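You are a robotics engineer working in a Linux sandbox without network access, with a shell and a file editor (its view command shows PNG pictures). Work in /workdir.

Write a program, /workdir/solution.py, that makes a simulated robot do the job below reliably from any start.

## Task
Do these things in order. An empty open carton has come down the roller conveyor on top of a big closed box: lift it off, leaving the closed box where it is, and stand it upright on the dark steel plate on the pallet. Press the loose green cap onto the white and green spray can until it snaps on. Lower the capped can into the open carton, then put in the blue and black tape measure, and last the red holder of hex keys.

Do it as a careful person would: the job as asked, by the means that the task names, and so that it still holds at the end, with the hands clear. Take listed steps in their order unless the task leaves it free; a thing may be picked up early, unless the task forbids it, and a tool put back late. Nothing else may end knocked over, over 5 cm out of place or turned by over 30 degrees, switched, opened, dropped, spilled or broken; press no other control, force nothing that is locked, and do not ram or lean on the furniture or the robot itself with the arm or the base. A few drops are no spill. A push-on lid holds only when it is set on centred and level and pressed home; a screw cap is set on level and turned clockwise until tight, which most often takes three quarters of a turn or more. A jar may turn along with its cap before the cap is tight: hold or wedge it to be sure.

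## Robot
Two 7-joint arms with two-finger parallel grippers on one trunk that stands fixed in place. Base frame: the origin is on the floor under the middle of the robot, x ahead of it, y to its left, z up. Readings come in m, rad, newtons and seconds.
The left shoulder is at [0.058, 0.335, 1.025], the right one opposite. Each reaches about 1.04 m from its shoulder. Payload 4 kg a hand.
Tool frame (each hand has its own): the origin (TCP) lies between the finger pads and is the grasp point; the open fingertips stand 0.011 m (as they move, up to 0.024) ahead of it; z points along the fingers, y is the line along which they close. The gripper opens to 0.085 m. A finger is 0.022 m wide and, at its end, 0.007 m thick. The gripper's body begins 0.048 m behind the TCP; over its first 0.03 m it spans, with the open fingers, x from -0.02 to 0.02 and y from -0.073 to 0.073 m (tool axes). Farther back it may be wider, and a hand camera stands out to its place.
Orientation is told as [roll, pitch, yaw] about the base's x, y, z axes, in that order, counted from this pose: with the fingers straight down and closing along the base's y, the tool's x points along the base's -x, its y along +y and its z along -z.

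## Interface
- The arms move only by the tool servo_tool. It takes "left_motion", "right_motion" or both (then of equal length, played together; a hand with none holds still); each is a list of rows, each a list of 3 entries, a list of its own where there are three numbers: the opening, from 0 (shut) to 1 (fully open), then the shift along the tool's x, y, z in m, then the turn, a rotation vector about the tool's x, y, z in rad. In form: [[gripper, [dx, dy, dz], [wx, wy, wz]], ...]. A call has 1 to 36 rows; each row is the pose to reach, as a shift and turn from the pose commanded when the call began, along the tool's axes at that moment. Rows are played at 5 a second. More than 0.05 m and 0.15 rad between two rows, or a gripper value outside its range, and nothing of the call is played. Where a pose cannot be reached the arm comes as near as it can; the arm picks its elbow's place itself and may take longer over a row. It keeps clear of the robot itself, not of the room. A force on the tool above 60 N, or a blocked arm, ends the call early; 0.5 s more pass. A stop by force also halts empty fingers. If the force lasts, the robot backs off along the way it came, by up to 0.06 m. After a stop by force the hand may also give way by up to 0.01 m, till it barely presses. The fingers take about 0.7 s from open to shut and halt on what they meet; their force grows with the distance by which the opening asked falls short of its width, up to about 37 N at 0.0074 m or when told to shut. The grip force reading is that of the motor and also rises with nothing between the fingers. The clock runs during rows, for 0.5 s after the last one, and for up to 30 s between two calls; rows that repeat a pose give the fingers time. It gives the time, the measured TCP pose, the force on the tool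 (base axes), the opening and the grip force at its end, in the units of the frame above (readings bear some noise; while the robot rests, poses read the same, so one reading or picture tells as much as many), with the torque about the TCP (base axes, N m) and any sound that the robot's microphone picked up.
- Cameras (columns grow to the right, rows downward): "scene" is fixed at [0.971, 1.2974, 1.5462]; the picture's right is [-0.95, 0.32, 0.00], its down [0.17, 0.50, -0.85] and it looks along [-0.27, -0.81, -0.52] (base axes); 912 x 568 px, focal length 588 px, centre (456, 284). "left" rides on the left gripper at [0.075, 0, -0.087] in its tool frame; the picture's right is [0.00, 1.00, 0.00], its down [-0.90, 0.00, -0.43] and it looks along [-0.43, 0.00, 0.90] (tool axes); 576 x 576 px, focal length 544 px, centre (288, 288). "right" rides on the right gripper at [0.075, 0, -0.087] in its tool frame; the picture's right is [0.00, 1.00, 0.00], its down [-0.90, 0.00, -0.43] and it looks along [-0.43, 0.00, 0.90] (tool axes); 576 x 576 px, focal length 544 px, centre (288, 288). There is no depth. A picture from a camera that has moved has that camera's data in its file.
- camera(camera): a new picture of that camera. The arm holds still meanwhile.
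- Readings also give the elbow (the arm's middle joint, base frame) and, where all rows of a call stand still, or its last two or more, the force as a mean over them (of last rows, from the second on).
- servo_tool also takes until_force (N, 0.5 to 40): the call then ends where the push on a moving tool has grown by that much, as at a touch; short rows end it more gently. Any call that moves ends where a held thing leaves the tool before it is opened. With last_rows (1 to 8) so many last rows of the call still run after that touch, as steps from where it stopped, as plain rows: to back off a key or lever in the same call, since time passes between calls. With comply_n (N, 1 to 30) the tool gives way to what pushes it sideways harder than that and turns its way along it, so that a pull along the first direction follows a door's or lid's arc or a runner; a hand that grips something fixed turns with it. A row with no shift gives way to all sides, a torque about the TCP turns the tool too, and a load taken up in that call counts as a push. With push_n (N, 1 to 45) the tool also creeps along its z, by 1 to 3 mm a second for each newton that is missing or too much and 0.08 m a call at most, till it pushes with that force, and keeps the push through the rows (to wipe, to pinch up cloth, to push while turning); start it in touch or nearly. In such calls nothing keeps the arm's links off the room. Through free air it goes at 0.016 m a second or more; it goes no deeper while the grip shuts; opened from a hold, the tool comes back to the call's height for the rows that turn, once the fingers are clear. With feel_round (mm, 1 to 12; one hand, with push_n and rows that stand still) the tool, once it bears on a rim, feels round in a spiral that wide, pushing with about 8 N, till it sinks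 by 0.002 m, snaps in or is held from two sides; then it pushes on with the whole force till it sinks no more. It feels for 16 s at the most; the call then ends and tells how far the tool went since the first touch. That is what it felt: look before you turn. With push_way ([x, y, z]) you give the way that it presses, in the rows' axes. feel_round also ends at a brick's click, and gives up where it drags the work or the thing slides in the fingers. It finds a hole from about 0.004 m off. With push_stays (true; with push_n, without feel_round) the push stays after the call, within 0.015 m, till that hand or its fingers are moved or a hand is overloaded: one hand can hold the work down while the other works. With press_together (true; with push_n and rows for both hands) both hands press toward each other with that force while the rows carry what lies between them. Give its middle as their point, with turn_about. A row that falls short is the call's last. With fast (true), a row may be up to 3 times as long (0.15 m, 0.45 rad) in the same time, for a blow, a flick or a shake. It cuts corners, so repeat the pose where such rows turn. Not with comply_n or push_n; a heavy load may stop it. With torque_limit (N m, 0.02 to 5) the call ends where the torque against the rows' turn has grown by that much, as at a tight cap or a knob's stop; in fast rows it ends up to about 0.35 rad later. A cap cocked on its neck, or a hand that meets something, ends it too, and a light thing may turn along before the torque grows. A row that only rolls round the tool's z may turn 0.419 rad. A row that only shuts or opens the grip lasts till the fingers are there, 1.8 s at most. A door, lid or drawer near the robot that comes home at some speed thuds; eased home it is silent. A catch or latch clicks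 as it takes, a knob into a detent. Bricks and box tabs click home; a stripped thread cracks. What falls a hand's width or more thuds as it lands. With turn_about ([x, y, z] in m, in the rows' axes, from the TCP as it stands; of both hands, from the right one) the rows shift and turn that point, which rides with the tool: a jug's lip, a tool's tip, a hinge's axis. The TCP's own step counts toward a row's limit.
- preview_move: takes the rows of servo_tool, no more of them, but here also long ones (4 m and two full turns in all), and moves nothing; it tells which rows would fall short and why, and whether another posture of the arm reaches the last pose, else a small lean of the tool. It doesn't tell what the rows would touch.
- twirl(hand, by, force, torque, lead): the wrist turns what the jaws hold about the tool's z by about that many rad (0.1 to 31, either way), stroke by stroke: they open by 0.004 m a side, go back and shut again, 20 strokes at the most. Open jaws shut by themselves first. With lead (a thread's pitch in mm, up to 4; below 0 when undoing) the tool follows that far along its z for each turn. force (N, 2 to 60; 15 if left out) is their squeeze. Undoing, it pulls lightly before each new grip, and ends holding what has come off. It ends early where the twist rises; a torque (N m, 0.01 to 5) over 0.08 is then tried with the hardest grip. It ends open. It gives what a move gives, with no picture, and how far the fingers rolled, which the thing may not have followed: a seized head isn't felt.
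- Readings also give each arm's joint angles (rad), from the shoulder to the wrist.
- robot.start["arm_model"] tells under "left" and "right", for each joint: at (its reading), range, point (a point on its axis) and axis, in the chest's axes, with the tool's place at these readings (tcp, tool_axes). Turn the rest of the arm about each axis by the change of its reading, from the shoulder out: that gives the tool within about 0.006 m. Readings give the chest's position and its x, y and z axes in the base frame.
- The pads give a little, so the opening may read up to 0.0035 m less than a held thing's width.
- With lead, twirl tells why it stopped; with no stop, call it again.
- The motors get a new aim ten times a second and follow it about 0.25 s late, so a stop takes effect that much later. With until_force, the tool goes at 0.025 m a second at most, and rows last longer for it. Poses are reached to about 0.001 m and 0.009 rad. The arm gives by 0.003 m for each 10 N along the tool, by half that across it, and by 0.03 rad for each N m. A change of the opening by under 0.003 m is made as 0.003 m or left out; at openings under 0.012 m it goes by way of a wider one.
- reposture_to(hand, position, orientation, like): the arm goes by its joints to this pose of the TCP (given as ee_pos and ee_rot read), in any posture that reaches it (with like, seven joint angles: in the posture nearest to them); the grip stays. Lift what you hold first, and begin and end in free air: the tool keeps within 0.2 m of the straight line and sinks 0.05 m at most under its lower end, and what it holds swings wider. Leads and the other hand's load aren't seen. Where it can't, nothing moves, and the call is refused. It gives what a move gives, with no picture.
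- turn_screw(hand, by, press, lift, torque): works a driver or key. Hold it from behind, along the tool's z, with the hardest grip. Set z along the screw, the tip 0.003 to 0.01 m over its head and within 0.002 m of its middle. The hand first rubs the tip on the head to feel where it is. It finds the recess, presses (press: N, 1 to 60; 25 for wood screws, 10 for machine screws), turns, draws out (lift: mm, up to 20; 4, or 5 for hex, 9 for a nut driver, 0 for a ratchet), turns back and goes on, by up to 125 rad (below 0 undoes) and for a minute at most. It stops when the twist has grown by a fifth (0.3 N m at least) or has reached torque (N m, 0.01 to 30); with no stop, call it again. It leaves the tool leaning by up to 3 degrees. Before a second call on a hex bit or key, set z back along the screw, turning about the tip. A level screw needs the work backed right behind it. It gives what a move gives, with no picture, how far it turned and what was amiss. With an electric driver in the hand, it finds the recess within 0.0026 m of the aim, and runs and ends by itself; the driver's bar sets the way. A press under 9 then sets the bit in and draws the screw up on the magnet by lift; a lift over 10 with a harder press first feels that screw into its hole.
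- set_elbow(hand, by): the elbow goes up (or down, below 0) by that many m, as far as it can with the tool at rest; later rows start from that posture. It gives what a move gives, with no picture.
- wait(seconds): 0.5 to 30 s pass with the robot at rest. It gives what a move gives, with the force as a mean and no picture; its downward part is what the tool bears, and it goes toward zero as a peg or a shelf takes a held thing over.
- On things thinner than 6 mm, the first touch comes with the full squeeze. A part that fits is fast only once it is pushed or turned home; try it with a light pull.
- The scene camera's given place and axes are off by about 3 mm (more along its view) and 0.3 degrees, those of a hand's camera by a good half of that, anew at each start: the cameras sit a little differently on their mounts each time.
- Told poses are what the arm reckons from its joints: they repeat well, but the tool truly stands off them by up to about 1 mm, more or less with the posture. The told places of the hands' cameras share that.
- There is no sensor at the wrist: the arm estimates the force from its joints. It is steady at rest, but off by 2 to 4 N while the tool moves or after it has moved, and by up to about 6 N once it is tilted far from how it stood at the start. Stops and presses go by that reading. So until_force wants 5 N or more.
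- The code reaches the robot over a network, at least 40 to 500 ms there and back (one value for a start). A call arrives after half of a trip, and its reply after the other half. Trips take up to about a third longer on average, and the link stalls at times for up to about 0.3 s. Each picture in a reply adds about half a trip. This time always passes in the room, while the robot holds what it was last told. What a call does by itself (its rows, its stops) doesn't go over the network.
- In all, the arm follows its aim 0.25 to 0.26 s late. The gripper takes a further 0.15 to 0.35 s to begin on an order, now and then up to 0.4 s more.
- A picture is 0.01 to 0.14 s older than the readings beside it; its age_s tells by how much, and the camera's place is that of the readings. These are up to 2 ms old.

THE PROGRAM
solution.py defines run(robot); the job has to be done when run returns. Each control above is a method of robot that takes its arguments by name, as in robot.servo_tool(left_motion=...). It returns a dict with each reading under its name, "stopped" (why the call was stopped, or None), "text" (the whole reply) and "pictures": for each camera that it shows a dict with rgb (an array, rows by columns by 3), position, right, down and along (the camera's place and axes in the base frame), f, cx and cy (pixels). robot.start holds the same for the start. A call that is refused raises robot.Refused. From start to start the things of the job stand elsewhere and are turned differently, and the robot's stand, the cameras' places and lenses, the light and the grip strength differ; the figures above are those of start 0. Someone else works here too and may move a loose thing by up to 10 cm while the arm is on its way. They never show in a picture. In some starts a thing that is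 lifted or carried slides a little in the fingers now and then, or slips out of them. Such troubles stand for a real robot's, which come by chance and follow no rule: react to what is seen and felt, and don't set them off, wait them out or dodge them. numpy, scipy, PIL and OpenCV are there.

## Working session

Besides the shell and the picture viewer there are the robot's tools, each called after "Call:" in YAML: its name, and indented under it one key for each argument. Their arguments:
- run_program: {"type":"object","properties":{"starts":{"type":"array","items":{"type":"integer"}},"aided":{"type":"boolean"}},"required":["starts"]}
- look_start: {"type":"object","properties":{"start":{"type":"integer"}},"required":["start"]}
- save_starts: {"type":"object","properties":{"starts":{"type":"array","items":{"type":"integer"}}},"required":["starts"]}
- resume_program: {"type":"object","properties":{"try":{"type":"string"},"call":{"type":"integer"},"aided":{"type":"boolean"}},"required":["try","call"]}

Start 0 reads:
time: 0.0
left_ee_pos: [0.4641, 0.5797, 1.2109]
left_ee_rot: [0.0, 0.0, 0.0]
left_contact_force: [0.0, 0.0, 0.0]
left_torque: [0.0, 0.0, 0.0]
left_grip_width: 0.0852
left_finger_force: 0.0
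left_joint angles: [-0.447, 0.45, 0.246, 0.745, -0.115, 1.957, -2.515]
left_elbow: [0.2239, 0.415, 1.4029]
right_ee_pos: [0.329, -0.1824, 1.2483]
right_ee_rot: [0.0, 0.0, 0.002]
right_contact_force: [0.0, 0.0, 0.0]
right_torque: [0.0, 0.0, 0.0]
right_grip_width: 0.0852
right_finger_force: 0.0
right_joint angles: [0.499, 0.031, 0.002, 1.173, 0.0, 1.937, 2.646]
right_elbow: [0.074, -0.328, 1.4451]
chest position: [-0.0, 0.0001, 1.0249]
chest axes: [[1.0, 0.0002, 0.0], [-0.0002, 1.0, 0.0], [0.0, 0.0, 1.0]]
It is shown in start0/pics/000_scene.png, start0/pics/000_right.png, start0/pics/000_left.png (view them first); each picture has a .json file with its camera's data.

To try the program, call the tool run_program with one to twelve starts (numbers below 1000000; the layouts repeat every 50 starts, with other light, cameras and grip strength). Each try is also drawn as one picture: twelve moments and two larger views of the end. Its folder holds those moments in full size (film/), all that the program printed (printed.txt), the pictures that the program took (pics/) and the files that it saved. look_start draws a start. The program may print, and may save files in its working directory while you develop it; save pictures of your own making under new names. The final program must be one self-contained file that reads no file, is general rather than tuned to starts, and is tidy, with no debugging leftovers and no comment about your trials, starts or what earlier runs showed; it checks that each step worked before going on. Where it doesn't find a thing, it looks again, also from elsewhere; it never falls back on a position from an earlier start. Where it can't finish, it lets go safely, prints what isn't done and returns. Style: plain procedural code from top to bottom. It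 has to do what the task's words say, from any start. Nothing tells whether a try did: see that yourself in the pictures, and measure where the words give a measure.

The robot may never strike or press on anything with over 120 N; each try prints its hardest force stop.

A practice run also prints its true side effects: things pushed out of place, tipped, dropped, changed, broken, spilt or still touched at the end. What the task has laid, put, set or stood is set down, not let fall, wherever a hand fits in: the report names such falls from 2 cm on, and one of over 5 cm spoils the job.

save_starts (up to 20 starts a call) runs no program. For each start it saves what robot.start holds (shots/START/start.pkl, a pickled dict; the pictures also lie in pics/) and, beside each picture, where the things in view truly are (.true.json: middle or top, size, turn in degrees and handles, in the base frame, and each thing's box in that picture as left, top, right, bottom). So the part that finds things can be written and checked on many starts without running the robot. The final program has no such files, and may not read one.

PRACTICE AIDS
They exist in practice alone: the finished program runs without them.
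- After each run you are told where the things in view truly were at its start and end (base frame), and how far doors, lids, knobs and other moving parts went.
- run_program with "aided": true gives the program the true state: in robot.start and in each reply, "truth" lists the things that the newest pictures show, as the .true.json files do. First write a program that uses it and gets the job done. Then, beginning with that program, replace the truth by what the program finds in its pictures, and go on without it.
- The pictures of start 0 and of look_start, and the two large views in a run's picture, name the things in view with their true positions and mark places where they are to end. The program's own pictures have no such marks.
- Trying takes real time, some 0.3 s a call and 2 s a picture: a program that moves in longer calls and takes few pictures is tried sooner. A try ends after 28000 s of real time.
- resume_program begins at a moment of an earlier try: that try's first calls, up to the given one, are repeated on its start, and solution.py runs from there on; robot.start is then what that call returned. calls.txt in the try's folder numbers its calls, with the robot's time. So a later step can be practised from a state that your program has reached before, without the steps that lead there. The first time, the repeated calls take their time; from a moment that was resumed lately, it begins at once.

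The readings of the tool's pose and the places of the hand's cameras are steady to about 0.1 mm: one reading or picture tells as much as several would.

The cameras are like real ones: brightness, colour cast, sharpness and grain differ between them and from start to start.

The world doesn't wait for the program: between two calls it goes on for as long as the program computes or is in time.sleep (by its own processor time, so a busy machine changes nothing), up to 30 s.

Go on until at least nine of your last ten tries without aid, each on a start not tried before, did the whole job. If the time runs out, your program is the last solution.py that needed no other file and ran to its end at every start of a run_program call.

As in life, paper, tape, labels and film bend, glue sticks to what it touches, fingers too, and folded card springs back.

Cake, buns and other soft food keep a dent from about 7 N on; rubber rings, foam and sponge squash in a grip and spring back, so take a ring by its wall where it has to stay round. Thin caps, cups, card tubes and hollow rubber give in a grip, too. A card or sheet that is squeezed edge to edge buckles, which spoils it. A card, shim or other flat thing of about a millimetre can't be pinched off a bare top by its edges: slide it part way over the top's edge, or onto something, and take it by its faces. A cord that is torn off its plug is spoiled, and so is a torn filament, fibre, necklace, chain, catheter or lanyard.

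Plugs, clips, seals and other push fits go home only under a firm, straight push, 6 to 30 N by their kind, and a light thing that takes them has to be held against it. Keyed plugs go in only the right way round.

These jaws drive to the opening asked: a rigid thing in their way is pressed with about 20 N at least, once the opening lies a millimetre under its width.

```bash
cd /workdir; ls -laR . | head -50; cat start0/pics/*.json; nproc; free -g; python3 -c "import numpy, scipy, cv2, PIL, sys; print(sys.version, numpy.__version__, scipy.__version__, cv2.__version__, PIL.__version__)"
```

```text
.:
total 16
drwxr-xr-x  4 agent agent 4096 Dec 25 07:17 .
drwxr-xr-x 22 root  root  4096 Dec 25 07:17 ..
drwxr-xr-x  2 agent agent 4096 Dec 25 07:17 pics
drwxr-xr-x  3 agent agent 4096 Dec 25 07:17 start0

./pics:
total 8
drwxr-xr-x 2 agent agent 4096 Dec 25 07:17 .
drwxr-xr-x 4 agent agent 4096 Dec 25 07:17 ..

./start0:
total 12
drwxr-xr-x 3 agent agent 4096 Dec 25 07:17 .
drwxr-xr-x 4 agent agent 4096 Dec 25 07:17 ..
drwxr-xr-x 2 agent agent 4096 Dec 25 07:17 pics

./start0/pics:
total 1720
drwxr-xr-x 2 agent agent   4096 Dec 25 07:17 .
drwxr-xr-x 3 agent agent   4096 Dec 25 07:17 ..
-rw-r--r-- 1 agent agent    194 Jan  1  1970 000_left.json
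-rw-r--r-- 1 agent agent 495683 Jan  1  1970 000_left.png
-rw-r--r-- 1 agent agent    195 Jan  1  1970 000_right.json
-rw-r--r-- 1 agent agent 418362 Jan  1  1970 000_right.png
-rw-r--r-- 1 agent agent    197 Jan  1  1970 000_scene.json
-rw-r--r-- 1 agent agent 818688 Jan  1  1970 000_scene.png
{"position": [0.3877, 0.5813, 1.2987], "right": [-0.0, 1.0, -0.0005], "down": [0.9031, 0.0002, 0.4295], "along": [0.4295, -0.0004, -0.9031], "f": 544.0, "cx": 288.0, "cy": 288.0, "age_s": 0.045}{"position": [0.2541, -0.184, 1.3365], "right": [-0.002, 1.0, -0.0007], "down": [0.9028, 0.0021, 0.4302], "along": [0.4302, 0.0002, -0.9028], "f": 544.0, "cx": 288.0, "cy": 288.0, "age_s": 0.025}{"position": [0.971, 1.2974, 1.5462], "right": [-0.9472, 0.3205, 0.0], "down": [0.1677, 0.4956, -0.8522], "along": [-0.2732, -0.8072, -0.5232], "f": 588.3, "cx": 456.0, "cy": 284.0, "age_s": 0.023}2
               total        used        free      shared  buff/cache   available
Mem:               3           0           3           0           0           3
Swap:              0           0           0
3.13.15 (main, Aug  5 2026, 12:25:43) [GCC 15.3.0] 2.3.5 1.16.1 4.12.0 12.3.0
```

View /workdir/start0/pics/000_scene.png

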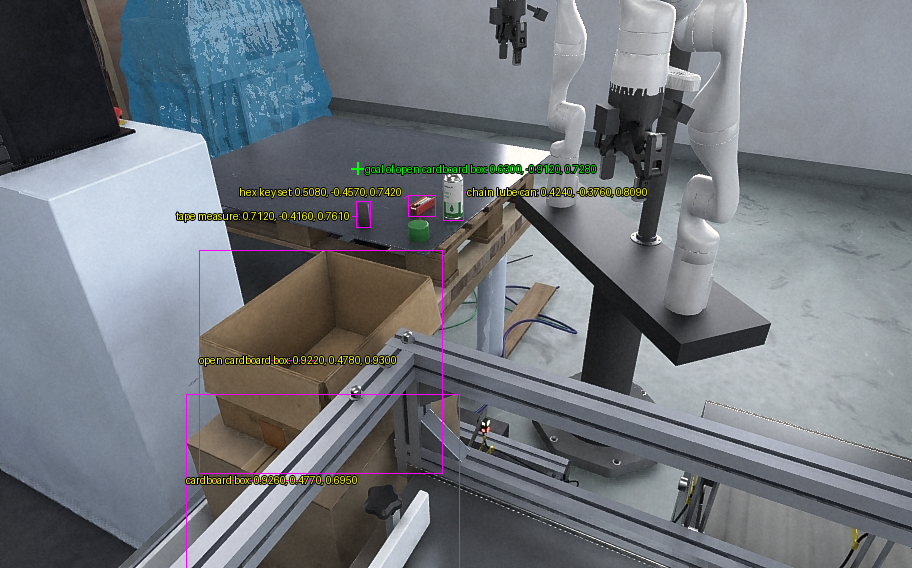

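View /workdir/start0/pics/000_right.png

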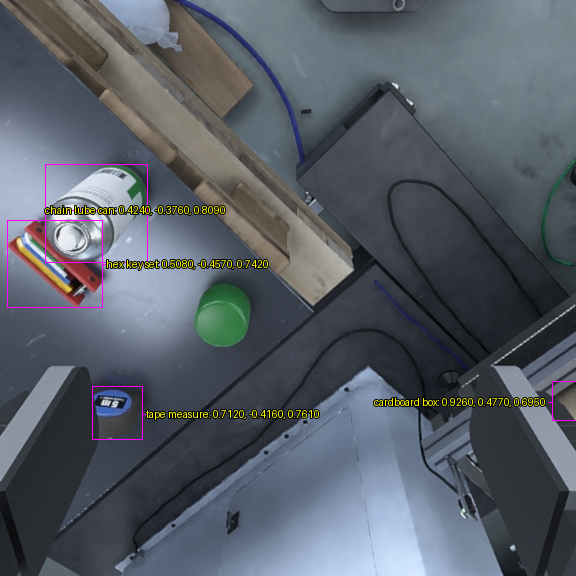

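View /workdir/start0/pics/000_left.png

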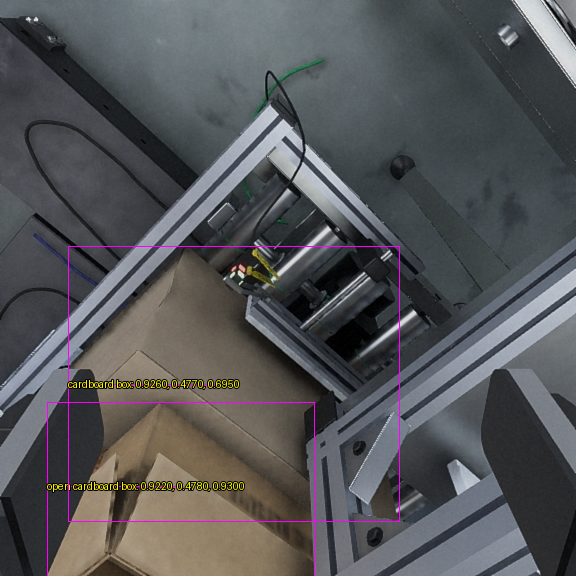

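Call:
save_starts:
  starts: [0,1,2,3,4,5,6,7,8,9,10,11,12,13,14,15,16,17,18,19]

```text
shots/0: start.pkl, pics/000_scene.true.json, pics/000_right.true.json, pics/000_left.true.json
shots/1: start.pkl, pics/000_scene.true.json, pics/000_right.true.json, pics/000_left.true.json
shots/2: start.pkl, pics/000_scene.true.json, pics/000_right.true.json, pics/000_left.true.json
shots/3: start.pkl, pics/000_scene.true.json, pics/000_right.true.json, pics/000_left.true.json
shots/4: start.pkl, pics/000_scene.true.json, pics/000_right.true.json, pics/000_left.true.json
shots/5: start.pkl, pics/000_scene.true.json, pics/000_right.true.json, pics/000_left.true.json
shots/6: start.pkl, pics/000_scene.true.json, pics/000_right.true.json, pics/000_left.true.json
shots/7: start.pkl, pics/000_scene.true.json, pics/000_right.true.json, pics/000_left.true.json
shots/8: start.pkl, pics/000_scene.true.json, pics/000_right.true.json, pics/000_left.true.json
shots/9: start.pkl, pics/000_scene.true.json, pics/000_right.true.json, pics/000_left.true.json
shots/10: start.pkl, pics/000_scene.true.json, pics/000_right.true.json, pics/000_left.true.json
shots/11: start.pkl, pics/000_scene.true.json, pics/000_right.true.json, pics/000_left.true.json
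shots/12: start.pkl, pics/000_scene.true.json, pics/000_right.true.json, pics/000_left.true.json
shots/13: start.pkl, pics/000_scene.true.json, pics/000_right.true.json, pics/000_left.true.json
shots/14: start.pkl, pics/000_scene.true.json, pics/000_right.true.json, pics/000_left.true.json
shots/15: start.pkl, pics/000_scene.true.json, pics/000_right.true.json, pics/000_left.true.json
shots/16: start.pkl, pics/000_scene.true.json, pics/000_right.true.json, pics/000_left.true.json
shots/17: start.pkl, pics/000_scene.true.json, pics/000_right.true.json, pics/000_left.true.json
shots/18: start.pkl, pics/000_scene.true.json, pics/000_right.true.json, pics/000_left.true.json
shots/19: start.pkl, pics/000_scene.true.json, pics/000_right.true.json, pics/000_left.true.json
```

Call:
look_start:
  start: 1

```text
time: 0.0
left_ee_pos: [0.3763, -0.0002, 1.2111]
left_ee_rot: [0.0, 0.0, 0.0]
left_contact_force: [0.0, 0.0, 0.0]
left_torque: [0.0, 0.0, 0.0]
left_grip_width: 0.0852
left_finger_force: 0.0
left_joint angles: [0.761, 0.398, -0.086, 0.826, 0.035, 1.918, 2.314]
left_elbow: [0.181, 0.222, 1.413]
right_ee_pos: [0.3296, -0.3208, 1.211]
right_ee_rot: [0.0, 0.0, 0.0]
right_contact_force: [0.0, 0.0, 0.0]
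right_torque: [0.0, 0.0, 0.0]
right_grip_width: 0.0852
right_finger_force: 0.0
right_joint angles: [1.449, -0.286, 0.997, 1.433, 0.25, 1.857, 2.744]
right_elbow: [0.0539, -0.4441, 1.43]
chest position: [0.0, -0.0, 1.0248]
chest axes: [[1.0, 0.0002, 0.0], [-0.0002, 1.0, 0.0], [0.0, 0.0, 1.0]]
pictures: runs/002_start1/pics/000_scene.png, runs/002_start1/pics/000_right.png, runs/002_start1/pics/000_left.png
```

```bash
cd /workdir; ls shots/0 shots/0/pics; cat shots/0/pics/*true.json; echo; python3 -c "
import pickle
d=pickle.load(open('shots/0/start.pkl','rb'))
for k,v in d.items():
    if k=='pictures':
        for c,p in v.items(): print(c,{a:(b if a!='rgb' else b.shape) for a,b in p.items()})
    else: print(k,':',v)
"
```

```text
shots/0:
pics
start.pkl

shots/0/pics:
000_left.json
000_left.png
000_left.true.json
000_right.json
000_right.png
000_right.true.json
000_scene.json
000_scene.png
000_scene.true.json
{"time_s": 0.0, "things": [{"name": "open cardboard box", "centre": [0.922, 0.478, 0.93], "size": [0.348, 0.267, 0.18], "yaw": -135.0, "tilt": 0, "foot_top_z": [0.84, 1.02], "box": [47, 402, 314, 576]}, {"name": "steel plate", "top": [0.63, -0.912, 0.728], "size": [0.94, 1.12], "yaw": -135.0}, {"name": "chain lube can", "centre": [0.424, -0.376, 0.809], "size": [0.066, 0.066, 0.162], "yaw": 140.0, "tilt": 0, "foot_top_z": [0.728, 0.889]}, {"name": "tape measure", "centre": [0.712, -0.416, 0.761], "size": [0.072, 0.032, 0.067], "yaw": -97.0, "tilt": 1, "foot_top_z": [0.728, 0.795]}, {"name": "hex key set", "centre": [0.508, -0.457, 0.742], "size": [0.105, 0.036, 0.028], "yaw": 40.0, "tilt": 0, "foot_top_z": [0.728, 0.756]}, {"name": "cardboard box", "centre": [0.926, 0.477, 0.695], "size": [0.42, 0.29, 0.29], "yaw": -135.0, "tilt": 0, "foot_top_z": [0.55, 0.84],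 "box": [68, 246, 399, 521]}]}{"time_s": 0.0, "things": [{"name": "open cardboard box", "centre": [0.922, 0.478, 0.93], "size": [0.348, 0.267, 0.18], "yaw": -135.0, "tilt": 0, "foot_top_z": [0.84, 1.02]}, {"name": "steel plate", "top": [0.63, -0.912, 0.728], "size": [0.94, 1.12], "yaw": -135.0}, {"name": "chain lube can", "centre": [0.424, -0.376, 0.809], "size": [0.066, 0.066, 0.162], "yaw": 140.0, "tilt": 0, "foot_top_z": [0.728, 0.889], "box": [45, 164, 147, 262]}, {"name": "tape measure", "centre": [0.712, -0.416, 0.761], "size": [0.072, 0.032, 0.067], "yaw": -97.0, "tilt": 1, "foot_top_z": [0.728, 0.795], "box": [92, 386, 142, 439]}, {"name": "hex key set", "centre": [0.508, -0.457, 0.742], "size": [0.105, 0.036, 0.028], "yaw": 40.0, "tilt": 0, "foot_top_z": [0.728, 0.756], "box": [7, 220, 102, 307]}, {"name": "cardboard box", "centre": [0.926, 0.477, 0.695], "size": [0.42, 0.29, 0.29], "yaw": -135.0, "tilt": 0, "foot_top_z": [0.55, 0.84], "box": [552, 381, 576, 420]}]}{"time_s": 0.0, "things": [{"name": "open cardboard box", "centre": [0.922, 0.478, 0.93], "size": [0.348, 0.267, 0.18], "yaw": -135.0, "tilt": 0, "foot_top_z": [0.84, 1.02], "box": [199, 250, 442, 473]}, {"name": "steel plate", "top": [0.63, -0.912, 0.728], "size": [0.94, 1.12], "yaw": -135.0}, {"name": "chain lube can", "centre": [0.424, -0.376, 0.809], "size": [0.066, 0.066, 0.162], "yaw": 140.0, "tilt": 0, "foot_top_z": [0.728, 0.889], "box": [443, 168, 463, 220]}, {"name": "tape measure", "centre": [0.712, -0.416, 0.761], "size": [0.072, 0.032, 0.067], "yaw": -97.0, "tilt": 1, "foot_top_z": [0.728, 0.795], "box": [356, 201, 370, 227]}, {"name": "hex key set", "centre": [0.508, -0.457, 0.742], "size": [0.105, 0.036, 0.028], "yaw": 40.0, "tilt": 0, "foot_top_z": [0.728, 0.756], "box": [408, 195, 435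, 216]}, {"name": "cardboard box", "centre": [0.926, 0.477, 0.695], "size": [0.42, 0.29, 0.29], "yaw": -135.0, "tilt": 0, "foot_top_z": [0.55, 0.84], "box": [186, 394, 459, 568]}]}
stopped : None
text : time: 0.0
left_ee_pos: [0.4641, 0.5797, 1.2109]
left_ee_rot: [0.0, 0.0, 0.0]
left_contact_force: [0.0, 0.0, 0.0]
left_torque: [0.0, 0.0, 0.0]
left_grip_width: 0.0852
left_finger_force: 0.0
left_joint angles: [-0.447, 0.45, 0.246, 0.745, -0.115, 1.957, -2.515]
left_elbow: [0.2239, 0.415, 1.4029]
right_ee_pos: [0.329, -0.1824, 1.2483]
right_ee_rot: [0.0, 0.0, 0.002]
right_contact_force: [0.0, 0.0, 0.0]
right_torque: [0.0, 0.0, 0.0]
right_grip_width: 0.0852
right_finger_force: 0.0
right_joint angles: [0.499, 0.031, 0.002, 1.173, 0.0, 1.937, 2.646]
right_elbow: [0.074, -0.328, 1.4451]
chest position: [-0.0, 0.0001, 1.0249]
chest axes: [[1.0, 0.0002, 0.0], [-0.0002, 1.0, 0.0], [0.0, 0.0, 1.0]]
time : 0.0
left_ee_pos : [0.4641, 0.5797, 1.2109]
left_ee_rot : [0.0, 0.0, 0.0]
left_contact_force : [0.0, 0.0, 0.0]
left_torque : [0.0, 0.0, 0.0]
left_grip_width : 0.0852
left_finger_force : 0.0
left_joint angles : [-0.447, 0.45, 0.246, 0.745, -0.115, 1.957, -2.515]
left_elbow : [0.2239, 0.415, 1.4029]
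right_ee_pos : [0.329, -0.1824, 1.2483]
right_ee_rot : [0.0, 0.0, 0.002]
right_contact_force : [0.0, 0.0, 0.0]
right_torque : [0.0, 0.0, 0.0]
right_grip_width : 0.0852
right_finger_force : 0.0
right_joint angles : [0.499, 0.031, 0.002, 1.173, 0.0, 1.937, 2.646]
right_elbow : [0.074, -0.328, 1.4451]
chest position : [-0.0, 0.0001, 1.0249]
chest axes : [[1.0, 0.0002, 0.0], [-0.0002, 1.0, 0.0], [0.0, 0.0, 1.0]]
scene {'position': array([0.971 , 1.2974, 1.5462]), 'right': array([-0.9472,  0.3205,  0.    ]), 'down': array([ 0.1677,  0.4956, -0.8522]), 'along': array([-0.2732, -0.8072, -0.5232]), 'f': 588.3, 'cx': 456.0, 'cy': 284.0, 'age_s': 0.023, 'rgb': (568, 912, 3)}
right {'position': array([ 0.2541, -0.184 ,  1.3365]), 'right': array([-2.e-03,  1.e+00, -7.e-04]), 'down': array([0.9028, 0.0021, 0.4302]), 'along': array([ 4.302e-01,  2.000e-04, -9.028e-01]), 'f': 544.0, 'cx': 288.0, 'cy': 288.0, 'age_s': 0.025, 'rgb': (576, 576, 3)}
left {'position': array([0.3877, 0.5813, 1.2987]), 'right': array([-0.e+00,  1.e+00, -5.e-04]), 'down': array([9.031e-01, 2.000e-04, 4.295e-01]), 'along': array([ 4.295e-01, -4.000e-04, -9.031e-01]), 'f': 544.0, 'cx': 288.0, 'cy': 288.0, 'age_s': 0.045, 'rgb': (576, 576, 3)}
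arm_model : {'left': {'at': [-0.44611, 0.44942, 0.24609, 0.74613, -0.11467, 1.95599, -2.51589], 'range': [[-3.05433, 3.05433], [-2.19911, 2.19911], [-3.05433, 3.05433], [0.03491, 2.53073], [-3.05433, 3.05433], [-2.04204, 2.04204], [-3.05433, 3.05433]], 'point': [[0.06, 0.33, -0.1284], [0.0577, 0.3348, 0.0], [0.1374, 0.38, 0.1895], [0.2238, 0.4145, 0.3783], [0.3843, 0.5226, 0.4559], [0.464, 0.58, 0.4956], [0.4641, 0.5798, 0.3282]], 'axis': [[0.0, 0.0, -1.0], [-0.4314, 0.9021, 0.0], [0.392, 0.1874, 0.9007], [-0.6164, 0.7803, 0.1058], [0.7514, 0.5426, 0.3754], [-0.5854, 0.8108, -0.0001], [-0.0003, -0.0004, -1.0]], 'slides': [False, False, False, False, False, False, False], 'tcp': [0.4641, 0.5797, 0.1861], 'tool_axes': [[-1.0, 0.0004, 0.0003], [0.0003, 1.0, -0.0004], [-0.0003, -0.0004, -1.0]]}, 'right': {'at': [0.49951, 0.03142, 0.00227, 1.17269, 0.0007, 1.93749, 2.6454], 'range': [[-3.05433, 3.05433], [-2.19911, 2.19911], [-3.05433, 3.05433], [0.03491, 2.53073], [-3.05433, 3.05433], [-2.04204, 2.04204], [-3.05433, 3.05433]], 'point': [[0.06, -0.33, -0.1284], [0.0626, -0.3347, 0.0], [0.0714, -0.3371, 0.2103], [0.0742, -0.3284, 0.4206], [0.2422, -0.23, 0.4953], [0.329, -0.1826, 0.5332], [0.329, -0.1826, 0.3658]], 'axis': [[0.0, 0.0, 1.0], [-0.479, 0.8778, 0.0], [-0.0276, -0.015, -0.9995], [-0.477, 0.8789, -0.0001], [-0.8205, -0.4453, -0.3585], [-0.4768, 0.879, -0.0007], [-0.0003, 0.0006, 1.0]], 'slides': [False, False, False, False, False, False, False], 'tcp': [0.329, -0.1827, 0.2237], 'tool_axes': [[-1.0, -0.0008, -0.0003], [-0.0008, 1.0, -0.0006], [0.0003, -0.0006, -1.0]]}}
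```

View /workdir/runs/002_start1/pics/000_scene.png

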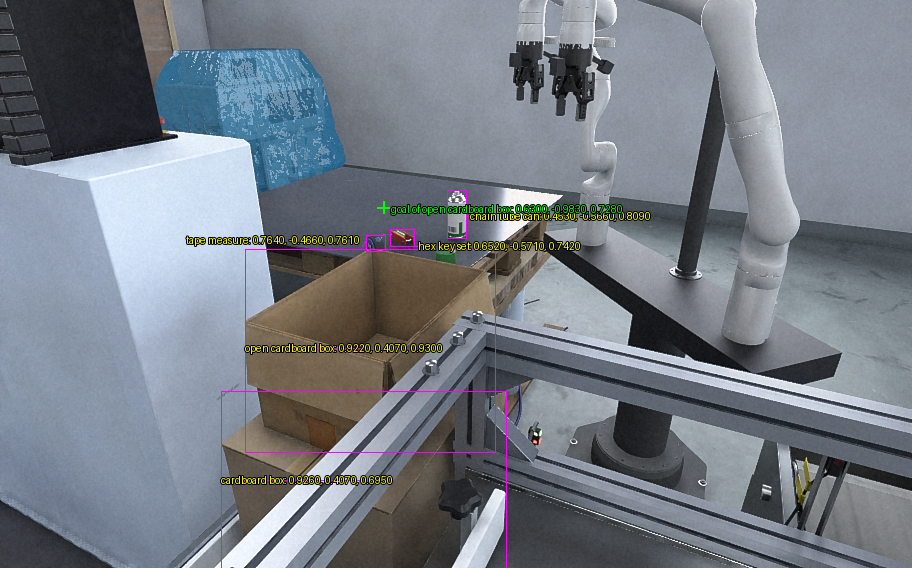

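```bash
cd /workdir; python3 -c "
import json,pickle,numpy as np
for s in range(20):
    t=json.load(open(f'shots/{s}/pics/000_scene.true.json'))
    d=pickle.load(open(f'shots/{s}/start.pkl','rb'))
    print(s, 'L',d['left_ee_pos'],d['left_ee_rot'],'R',d['right_ee_pos'],d['right_ee_rot'],'cam',d['pictures']['scene']['position'],d['pictures']['scene']['f'],d['pictures']['left']['f'],d['pictures']['right']['f'], d['chest position'])
    for th in t['things']:
        print('    ',th['name'],th.get('centre',th.get('top')),th['size'],th['yaw'],th.get('tilt'))
"
```

```text
0 L [0.4641, 0.5797, 1.2109] [0.0, 0.0, 0.0] R [0.329, -0.1824, 1.2483] [0.0, 0.0, 0.002] cam [0.971  1.2974 1.5462] 588.3 544.0 544.0 [-0.0, 0.0001, 1.0249]
     open cardboard box [0.922, 0.478, 0.93] [0.348, 0.267, 0.18] -135.0 0
     steel plate [0.63, -0.912, 0.728] [0.94, 1.12] -135.0 None
     chain lube can [0.424, -0.376, 0.809] [0.066, 0.066, 0.162] 140.0 0
     tape measure [0.712, -0.416, 0.761] [0.072, 0.032, 0.067] -97.0 1
     hex key set [0.508, -0.457, 0.742] [0.105, 0.036, 0.028] 40.0 0
     cardboard box [0.926, 0.477, 0.695] [0.42, 0.29, 0.29] -135.0 0
1 L [0.3763, -0.0002, 1.2111] [0.0, 0.0, 0.0] R [0.3296, -0.3208, 1.211] [0.0, 0.0, 0.0] cam [1.0632 1.1485 1.3793] 542.6 544.0 544.0 [0.0, -0.0, 1.0248]
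     open cardboard box [0.922, 0.407, 0.93] [0.348, 0.267, 0.18] -135.0 0
     steel plate [0.63, -0.983, 0.728] [0.94, 1.12] -135.0 None
     chain lube can [0.453, -0.566, 0.809] [0.066, 0.066, 0.162] 7.0 0
     tape measure [0.764, -0.466, 0.761] [0.072, 0.032, 0.067] 107.0 1
     hex key set [0.652, -0.571, 0.742] [0.105, 0.036, 0.028] 106.0 0
     cardboard box [0.926, 0.407, 0.695] [0.42, 0.29, 0.29] -135.0 0
2 L [0.3716, 0.0585, 1.2113] [0.0, -0.002, 0.0] R [0.3721, -0.2695, 1.2112] [0.002, 0.0, -0.002] cam [1.1948 1.4917 1.6282] 776.4 544.0 544.0 [-0.0001, 0.0001, 1.0247]
     open cardboard box [0.922, 0.478, 0.93] [0.348, 0.267, 0.18] -135.0 0
     steel plate [0.63, -0.912, 0.728] [0.94, 1.12] -135.0 None
     chain lube can [0.506, -0.539, 0.809] [0.066, 0.066, 0.162] -80.0 0
     tape measure [0.851, -0.486, 0.761] [0.072, 0.032, 0.067] -113.0 1
     hex key set [0.734, -0.591, 0.742] [0.105, 0.036, 0.028] -25.0 0
     cardboard box [0.926, 0.477, 0.695] [0.42, 0.29, 0.29] -135.0 0
3 L [0.4573, 0.0537, 1.212] [-0.002, -0.003, 0.002] R [0.3504, -0.2977, 1.2108] [0.0, 0.002, 0.002] cam [1.0994 1.4735 1.6256] 780.3 544.0 544.0 [0.0, 0.0002, 1.0248]
     open cardboard box [0.887, 0.443, 0.93] [0.348, 0.267, 0.18] -135.0 0
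     steel plate [0.594, -0.947, 0.728] [0.94, 1.12] -135.0 None
     chain lube can [0.518, -0.609, 0.809] [0.066, 0.066, 0.162] 93.0 0
     tape measure [0.798, -0.507, 0.761] [0.072, 0.032, 0.067] -172.0 1
     hex key set [0.696, -0.624, 0.742] [0.105, 0.036, 0.028] 148.0 0
     cardboard box [0.89, 0.442, 0.695] [0.42, 0.29, 0.29] -135.0 0
4 L [0.3047, 0.2201, 1.2106] [0.002, 0.003, -0.002] R [0.3678, -0.075, 1.2106] [0.0, 0.004, -0.003] cam [-0.2754  1.6905  1.6127] 780.3 544.0 544.0 [0.0002, 0.0001, 1.025]
     open cardboard box [0.364, 0.84, 0.93] [0.348, 0.267, 0.18] -90.0 0
     steel plate [1.14, -0.35, 0.728] [0.94, 1.12] -90.0 None
     chain lube can [0.598, -0.154, 0.809] [0.066, 0.066, 0.162] -11.0 0
     tape measure [0.724, -0.151, 0.761] [0.072, 0.032, 0.067] -15.0 1
     hex key set [0.884, -0.205, 0.742] [0.105, 0.036, 0.028] -164.0 0
     cardboard box [0.367, 0.842, 0.695] [0.42, 0.29, 0.29] -90.0 0
5 L [0.4585, 0.0352, 1.2111] [-0.002, 0.0, 0.0] R [0.293, -0.236, 1.232] [0.0, 0.0, 0.0] cam [1.3027 1.0451 1.6163] 564.8 544.0 544.0 [0.0, -0.0001, 1.0248]
     open cardboard box [0.887, 0.443, 0.93] [0.348, 0.267, 0.18] -135.0 0
     steel plate [0.594, -0.947, 0.728] [0.94, 1.12] -135.0 None
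     chain lube can [0.305, -0.561, 0.809] [0.066, 0.066, 0.162] 46.0 0
     tape measure [0.519, -0.437, 0.761] [0.072, 0.032, 0.067] -92.0 1
     hex key set [0.422, -0.589, 0.742] [0.105, 0.036, 0.028] 57.0 0
     cardboard box [0.89, 0.442, 0.695] [0.42, 0.29, 0.29] -135.0 0
6 L [0.3674, 0.0802, 1.2107] [0.0, 0.001, 0.0] R [0.3622, -0.2833, 1.2106] [-0.002, 0.0, 0.0] cam [1.6966 1.2208 1.8514] 780.3 544.0 544.0 [-0.0001, -0.0, 1.0248]
     open cardboard box [0.922, 0.478, 0.93] [0.348, 0.267, 0.18] -135.0 0
     steel plate [0.63, -0.912, 0.728] [0.94, 1.12] -135.0 None
     chain lube can [0.528, -0.37, 0.809] [0.066, 0.066, 0.162] 62.0 0
     tape measure [0.657, -0.528, 0.761] [0.072, 0.032, 0.067] 171.0 1
     hex key set [0.466, -0.552, 0.742] [0.105, 0.036, 0.028] -125.0 0
     cardboard box [0.926, 0.477, 0.695] [0.42, 0.29, 0.29] -135.0 0
7 L [0.4666, 0.5758, 1.2114] [0.0, -0.002, 0.0] R [0.3155, -0.2054, 1.2106] [0.0, 0.002, 0.0] cam [0.8323 1.2767 1.6363] 596.9 544.0 544.0 [0.0, -0.0, 1.0249]
     open cardboard box [0.922, 0.478, 0.93] [0.348, 0.267, 0.18] -135.0 0
     steel plate [0.63, -0.912, 0.728] [0.94, 1.12] -135.0 None
     chain lube can [0.379, -0.428, 0.809] [0.066, 0.066, 0.162] 177.0 0
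     tape measure [0.752, -0.476, 0.761] [0.072, 0.032, 0.067] -11.0 1
     hex key set [0.702, -0.331, 0.742] [0.105, 0.036, 0.028] -88.0 0
     cardboard box [0.926, 0.477, 0.695] [0.42, 0.29, 0.29] -135.0 0
8 L [0.3715, 0.0607, 1.2113] [-0.002, 0.0, 0.001] R [0.3066, -0.2185, 1.211] [0.0, 0.0, 0.0] cam [1.6839 0.956  1.4716] 737.2 544.0 544.0 [-0.0, 0.0001, 1.0248]
     open cardboard box [0.922, 0.478, 0.93] [0.348, 0.267, 0.18] -135.0 0
     chain lube can [0.401, -0.374, 0.809] [0.066, 0.066, 0.162] -83.0 0
     tape measure [0.602, -0.402, 0.761] [0.072, 0.032, 0.067] -35.0 1
     hex key set [0.446, -0.617, 0.742] [0.105, 0.036, 0.028] 85.0 0
     cardboard box [0.926, 0.477, 0.695] [0.42, 0.29, 0.29] -135.0 0
9 L [0.3737, 0.4836, 1.2113] [0.0, 0.0, 0.0] R [0.3686, -0.2743, 1.2115] [-0.002, 0.0, -0.003] cam [1.1635 1.2321 1.4965] 655.0 544.0 544.0 [0.0001, 0.0, 1.0248]
     open cardboard box [0.922, 0.407, 0.93] [0.348, 0.267, 0.18] -135.0 0
     steel plate [0.629, -0.983, 0.728] [0.94, 1.12] -135.0 None
     chain lube can [0.477, -0.469, 0.809] [0.066, 0.066, 0.162] -93.0 0
     tape measure [0.68, -0.383, 0.761] [0.072, 0.032, 0.067] 59.0 1
     hex key set [0.633, -0.623, 0.742] [0.105, 0.036, 0.028] -4.0 0
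     cardboard box [0.926, 0.407, 0.695] [0.42, 0.29, 0.29] -135.0 0
10 L [0.3696, 0.0701, 1.2443] [-0.001, 0.0, 0.0] R [0.328, -0.1834, 1.2105] [0.0, 0.001, 0.001] cam [0.6205 1.1228 1.6826] 566.6 544.0 544.0 [0.0001, -0.0, 1.0247]
     open cardboard box [0.922, 0.478, 0.93] [0.348, 0.267, 0.18] -135.0 0
     steel plate [0.63, -0.912, 0.728] [0.94, 1.12] -135.0 None
     chain lube can [0.533, -0.411, 0.809] [0.066, 0.066, 0.162] 10.0 0
     tape measure [0.71, -0.526, 0.761] [0.072, 0.032, 0.067] 167.0 1
     hex key set [0.659, -0.353, 0.742] [0.105, 0.036, 0.028] -135.0 0
     cardboard box [0.926, 0.477, 0.695] [0.42, 0.29, 0.29] -135.0 0
11 L [0.3739, 0.0427, 1.2346] [0.0, -0.002, 0.0] R [0.3691, -0.275, 1.2108] [0.0, 0.0, 0.0] cam [1.0439 1.1815 1.5101] 542.1 544.0 544.0 [-0.0, 0.0001, 1.0247]
     open cardboard box [0.922, 0.478, 0.93] [0.348, 0.267, 0.18] -135.0 0
     steel plate [0.63, -0.912, 0.728] [0.94, 1.12] -135.0 None
     chain lube can [0.559, -0.435, 0.809] [0.066, 0.066, 0.162] 125.0 0
     tape measure [0.746, -0.459, 0.761] [0.072, 0.032, 0.067] 98.0 1
     hex key set [0.601, -0.568, 0.742] [0.105, 0.036, 0.028] 140.0 0
     cardboard box [0.926, 0.477, 0.695] [0.42, 0.29, 0.29] -135.0 0
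12 L [0.3725, 0.0549, 1.2113] [0.0, -0.002, 0.0] R [0.2847, -0.2456, 1.2656] [0.002, 0.002, 0.002] cam [0.8094 1.4441 1.7803] 739.0 544.0 544.0 [0.0001, -0.0001, 1.0247]
     open cardboard box [0.887, 0.443, 0.93] [0.348, 0.267, 0.18] -135.0 0
     steel plate [0.594, -0.947, 0.728] [0.94, 1.12] -135.0 None
     chain lube can [0.651, -0.524, 0.809] [0.066, 0.066, 0.162] 103.0 0
     tape measure [0.637, -0.361, 0.761] [0.072, 0.032, 0.067] -90.0 1
     hex key set [0.499, -0.658, 0.742] [0.105, 0.036, 0.028] 106.0 0
     cardboard box [0.89, 0.442, 0.695] [0.42, 0.29, 0.29] -135.0 0
13 L [0.4569, 0.0535, 1.2107] [0.0, 0.0, 0.0] R [0.2871, -0.243, 1.2486] [-0.002, -0.002, 0.0] cam [1.4412 0.9924 1.5989] 575.6 544.0 544.0 [-0.0002, 0.0001, 1.025]
     open cardboard box [0.887, 0.442, 0.93] [0.348, 0.267, 0.18] -135.0 0
     steel plate [0.594, -0.948, 0.728] [0.94, 1.12] -135.0 None
     chain lube can [0.312, -0.455, 0.809] [0.066, 0.066, 0.162] -46.0 0
     tape measure [0.393, -0.422, 0.761] [0.072, 0.032, 0.067] -59.0 1
     hex key set [0.635, -0.602, 0.742] [0.105, 0.036, 0.028] -8.0 0
     cardboard box [0.89, 0.442, 0.695] [0.42, 0.29, 0.29] -135.0 0
14 L [0.3673, 0.0783, 1.2107] [-0.002, 0.0, 0.0] R [0.286, -0.2439, 1.2377] [0.0, 0.002, 0.002] cam [1.0685 1.5195 1.6045] 757.8 544.0 544.0 [0.0, 0.0, 1.0246]
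     open cardboard box [0.922, 0.478, 0.93] [0.348, 0.267, 0.18] -135.0 0
     steel plate [0.63, -0.912, 0.728] [0.94, 1.12] -135.0 None
     chain lube can [0.493, -0.45, 0.809] [0.066, 0.066, 0.162] 120.0 0
     tape measure [0.649, -0.512, 0.761] [0.072, 0.032, 0.067] -165.0 1
     hex key set [0.738, -0.57, 0.742] [0.105, 0.036, 0.028] 90.0 0
     cardboard box [0.926, 0.477, 0.695] [0.42, 0.29, 0.29] -135.0 0
15 L [0.3134, 0.3367, 1.2102] [0.0, 0.002, 0.0] R [0.4597, -0.0155, 1.2114] [0.0, -0.002, 0.0] cam [-0.2592  1.311   1.6055] 564.3 544.0 544.0 [-0.0001, -0.0001, 1.0247]
     open cardboard box [0.314, 0.89, 0.93] [0.348, 0.267, 0.18] -90.0 0
     steel plate [1.09, -0.3, 0.728] [0.94, 1.12] -90.0 None
     chain lube can [0.538, -0.158, 0.809] [0.066, 0.066, 0.162] 70.0 0
     tape measure [0.759, -0.108, 0.761] [0.072, 0.032, 0.067] 0.0 1
     hex key set [0.881, -0.15, 0.742] [0.105, 0.036, 0.028] -91.0 0
     cardboard box [0.317, 0.892, 0.695] [0.42, 0.29, 0.29] -90.0 0
16 L [0.3207, 0.439, 1.2112] [0.0, -0.002, 0.0] R [0.3748, 0.0399, 1.2119] [0.002, -0.004, 0.0] cam [ 2.3451 -0.5027  1.2738] 603.4 544.0 544.0 [-0.0002, -0.0001, 1.025]
     open cardboard box [0.264, 0.94, 0.93] [0.348, 0.267, 0.18] -90.0 0
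     steel plate [1.04, -0.25, 0.728] [0.94, 1.12] -90.0 None
     chain lube can [0.626, -0.04, 0.809] [0.066, 0.066, 0.162] -1.0 0
     tape measure [0.812, 0.053, 0.761] [0.072, 0.032, 0.067] -30.0 1
     hex key set [0.802, 0.162, 0.742] [0.105, 0.036, 0.028] 72.0 0
     cardboard box [0.267, 0.942, 0.695] [0.42, 0.29, 0.29] -90.0 0
17 L [0.2821, 0.364, 1.2503] [0.002, -0.002, 0.0] R [0.3761, 0.0098, 1.211] [0.004, 0.002, 0.0] cam [0.362  1.7656 1.6787] 615.9 544.0 544.0 [0.0001, 0.0001, 1.0249]
     open cardboard box [0.264, 0.99, 0.93] [0.348, 0.267, 0.18] -90.0 0
     steel plate [1.04, -0.2, 0.728] [0.94, 1.12] -90.0 None
     chain lube can [0.623, 0.036, 0.809] [0.066, 0.066, 0.162] -21.0 0
     tape measure [0.762, 0.024, 0.761] [0.072, 0.032, 0.067] -8.0 1
     hex key set [0.74, -0.07, 0.742] [0.105, 0.036, 0.028] -151.0 0
     cardboard box [0.267, 0.992, 0.695] [0.42, 0.29, 0.29] -90.0 0
18 L [0.3651, 0.0927, 1.2114] [0.0, -0.002, 0.002] R [0.3205, -0.197, 1.2113] [0.002, -0.002, 0.0] cam [1.3911 1.0618 1.5925] 573.1 544.0 544.0 [-0.0, -0.0, 1.0249]
     open cardboard box [0.922, 0.478, 0.93] [0.348, 0.267, 0.18] -135.0 0
     steel plate [0.63, -0.912, 0.728] [0.94, 1.12] -135.0 None
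     chain lube can [0.431, -0.467, 0.809] [0.066, 0.066, 0.162] -141.0 0
     tape measure [0.541, -0.453, 0.761] [0.072, 0.032, 0.067] 30.0 1
     hex key set [0.743, -0.45, 0.742] [0.105, 0.036, 0.028] -69.0 0
     cardboard box [0.926, 0.477, 0.695] [0.42, 0.29, 0.29] -135.0 0
19 L [0.3331, 0.3169, 1.2109] [0.0, 0.0, 0.0] R [0.3757, 0.0208, 1.2109] [0.0, -0.002, -0.002] cam [0.3268 1.7211 1.6528] 602.0 544.0 544.0 [0.0001, -0.0001, 1.0247]
     open cardboard box [0.264, 0.94, 0.93] [0.348, 0.267, 0.18] -90.0 0
     steel plate [1.04, -0.25, 0.728] [0.94, 1.12] -90.0 None
     chain lube can [0.566, -0.15, 0.809] [0.066, 0.066, 0.162] -9.0 0
     tape measure [0.656, -0.02, 0.761] [0.072, 0.032, 0.067] 33.0 1
     hex key set [0.695, -0.134, 0.742] [0.105, 0.036, 0.028] 148.0 0
     cardboard box [0.267, 0.942, 0.695] [0.42, 0.29, 0.29] -90.0 0
```

```bash
cd /workdir; mkdir -p v; python3 -c "
import pickle,numpy as np,cv2
ims=[]
for s in range(2,14):
    d=pickle.load(open(f'shots/{s}/start.pkl','rb'))
    im=d['pictures']['scene']['rgb'][:,:,::-1].copy()
    im=cv2.resize(im,(608,379),interpolation=cv2.INTER_AREA)
    cv2.putText(im,str(s),(5,25),0,1,(0,255,255),2)
    ims.append(im)
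cv2.imwrite('v/m.png',np.vstack([np.hstack(ims[i:i+3]) for i in range(0,12,3)]))
"
```

```text
(no output)
```

View /workdir/v/m.png

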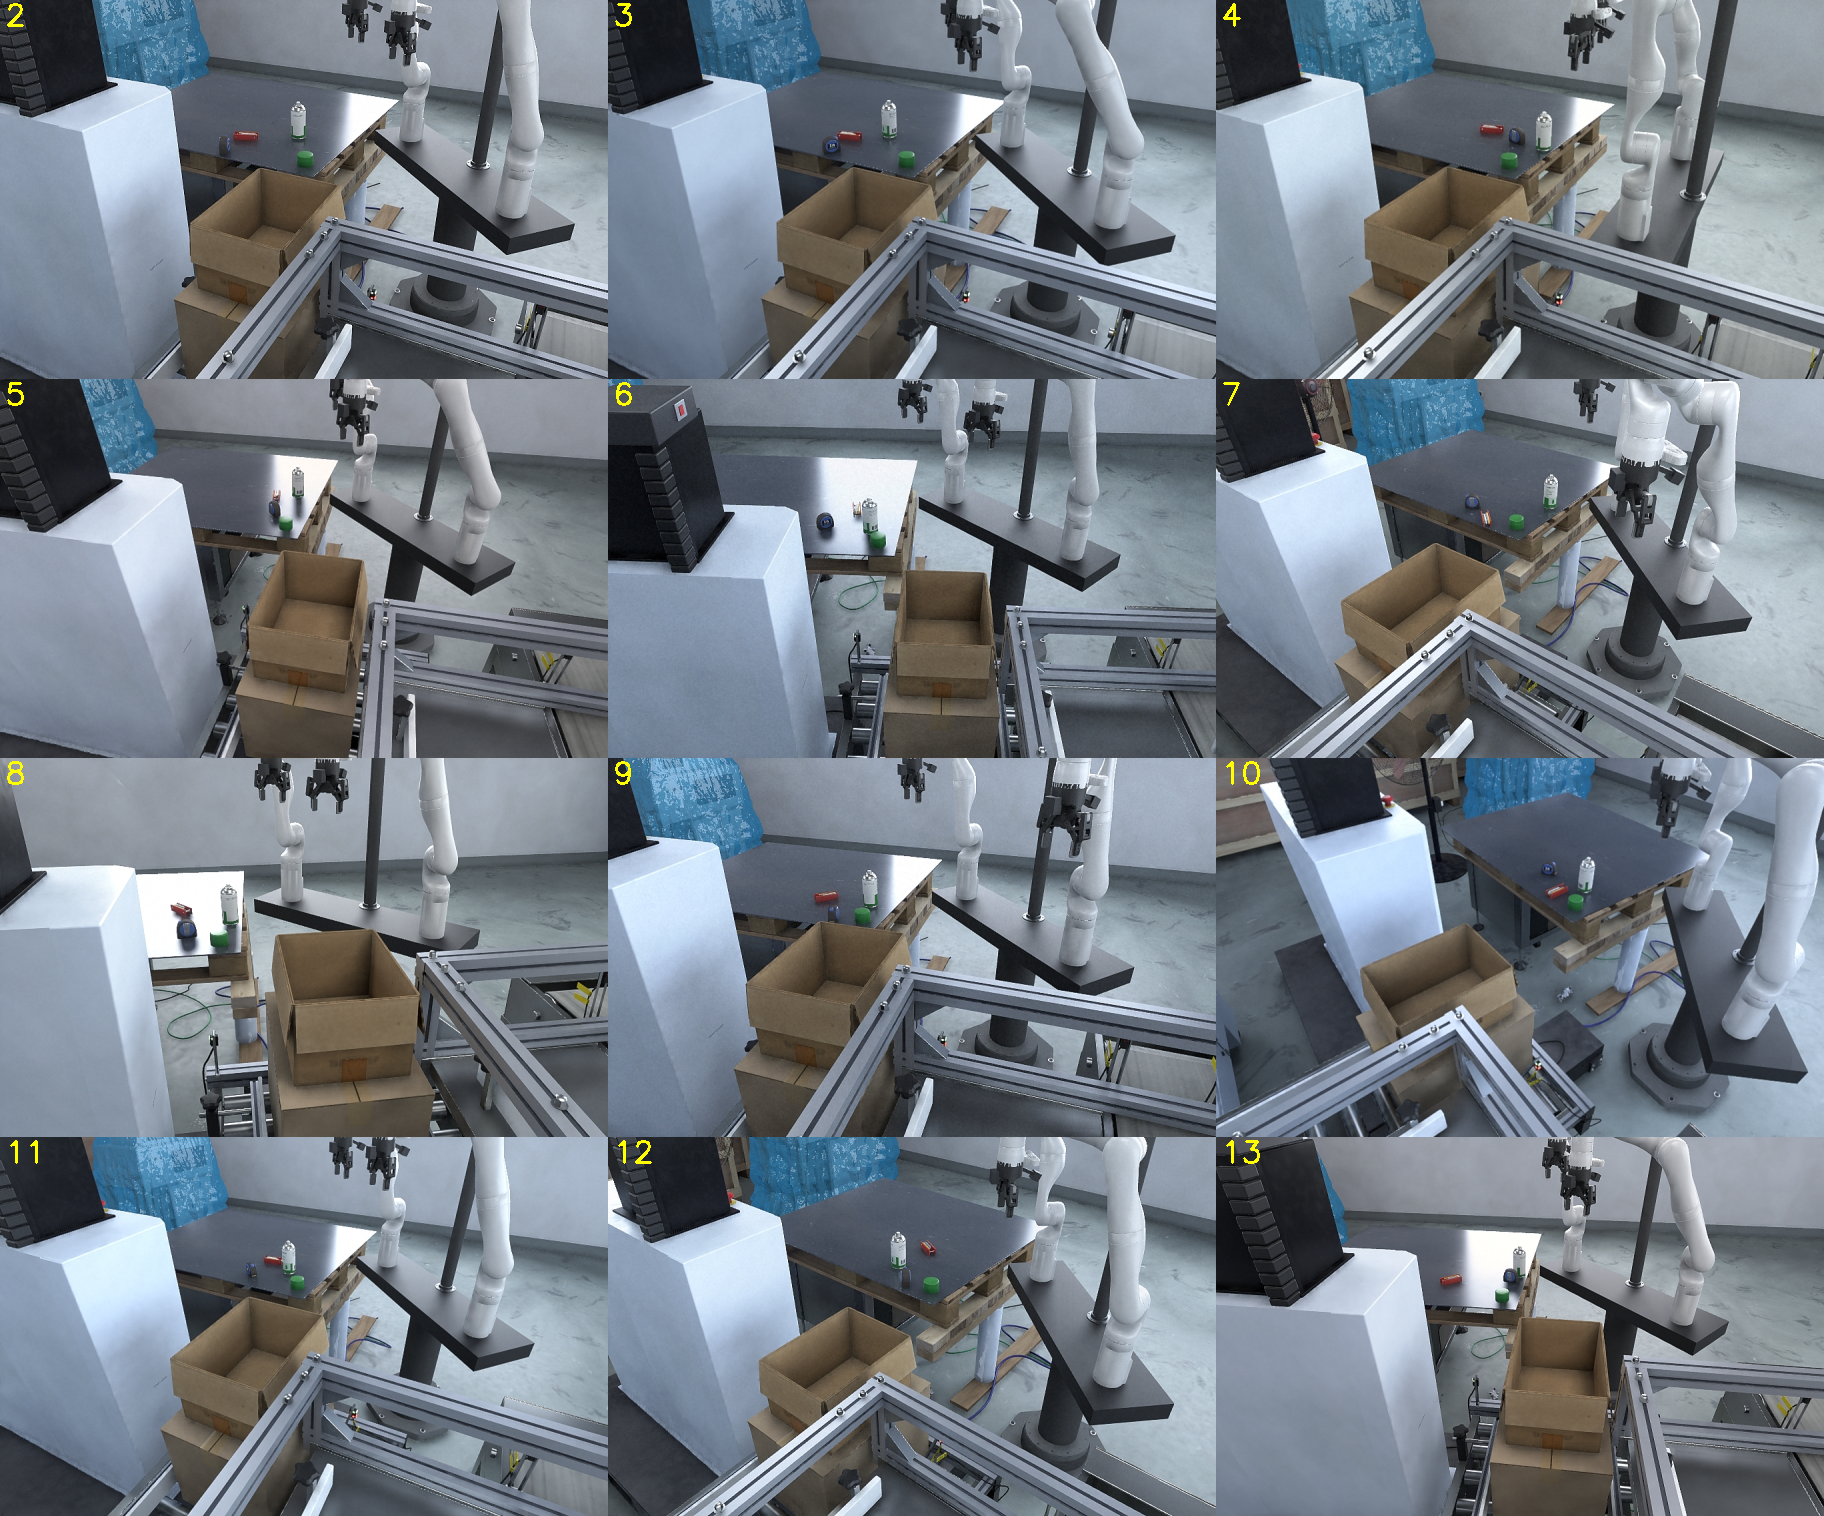

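Call:
save_starts:
  starts: [20,21,22,23,24,25,26,27,28,29,30,31,32,33,34,35,36,37,38,39]

```text
shots/20: start.pkl, pics/000_scene.true.json, pics/000_right.true.json, pics/000_left.true.json
shots/21: start.pkl, pics/000_scene.true.json, pics/000_right.true.json, pics/000_left.true.json
shots/22: start.pkl, pics/000_scene.true.json, pics/000_right.true.json, pics/000_left.true.json
shots/23: start.pkl, pics/000_scene.true.json, pics/000_right.true.json, pics/000_left.true.json
shots/24: start.pkl, pics/000_scene.true.json, pics/000_right.true.json, pics/000_left.true.json
shots/25: start.pkl, pics/000_scene.true.json, pics/000_right.true.json, pics/000_left.true.json
shots/26: start.pkl, pics/000_scene.true.json, pics/000_right.true.json, pics/000_left.true.json
shots/27: start.pkl, pics/000_scene.true.json, pics/000_right.true.json, pics/000_left.true.json
shots/28: start.pkl, pics/000_scene.true.json, pics/000_right.true.json, pics/000_left.true.json
shots/29: start.pkl, pics/000_scene.true.json, pics/000_right.true.json, pics/000_left.true.json
shots/30: start.pkl, pics/000_scene.true.json, pics/000_right.true.json, pics/000_left.true.json
shots/31: start.pkl, pics/000_scene.true.json, pics/000_right.true.json, pics/000_left.true.json
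shots/32: start.pkl, pics/000_scene.true.json, pics/000_right.true.json, pics/000_left.true.json
shots/33: start.pkl, pics/000_scene.true.json, pics/000_right.true.json, pics/000_left.true.json
shots/34: start.pkl, pics/000_scene.true.json, pics/000_right.true.json, pics/000_left.true.json
shots/35: start.pkl, pics/000_scene.true.json, pics/000_right.true.json, pics/000_left.true.json
shots/36: start.pkl, pics/000_scene.true.json, pics/000_right.true.json, pics/000_left.true.json
shots/37: start.pkl, pics/000_scene.true.json, pics/000_right.true.json, pics/000_left.true.json
shots/38: start.pkl, pics/000_scene.true.json, pics/000_right.true.json, pics/000_left.true.json
shots/39: start.pkl, pics/000_scene.true.json, pics/000_right.true.json, pics/000_left.true.json
```

Call:
save_starts:
  starts: [40,41,42,43,44,45,46,47,48,49]

```text
shots/40: start.pkl, pics/000_scene.true.json, pics/000_right.true.json, pics/000_left.true.json
shots/41: start.pkl, pics/000_scene.true.json, pics/000_right.true.json, pics/000_left.true.json
shots/42: start.pkl, pics/000_scene.true.json, pics/000_right.true.json, pics/000_left.true.json
shots/43: start.pkl, pics/000_scene.true.json, pics/000_right.true.json, pics/000_left.true.json
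shots/44: start.pkl, pics/000_scene.true.json, pics/000_right.true.json, pics/000_left.true.json
shots/45: start.pkl, pics/000_scene.true.json, pics/000_right.true.json, pics/000_left.true.json
shots/46: start.pkl, pics/000_scene.true.json, pics/000_right.true.json, pics/000_left.true.json
shots/47: start.pkl, pics/000_scene.true.json, pics/000_right.true.json, pics/000_left.true.json
shots/48: start.pkl, pics/000_scene.true.json, pics/000_right.true.json, pics/000_left.true.json
shots/49: start.pkl, pics/000_scene.true.json, pics/000_right.true.json, pics/000_left.true.json
```

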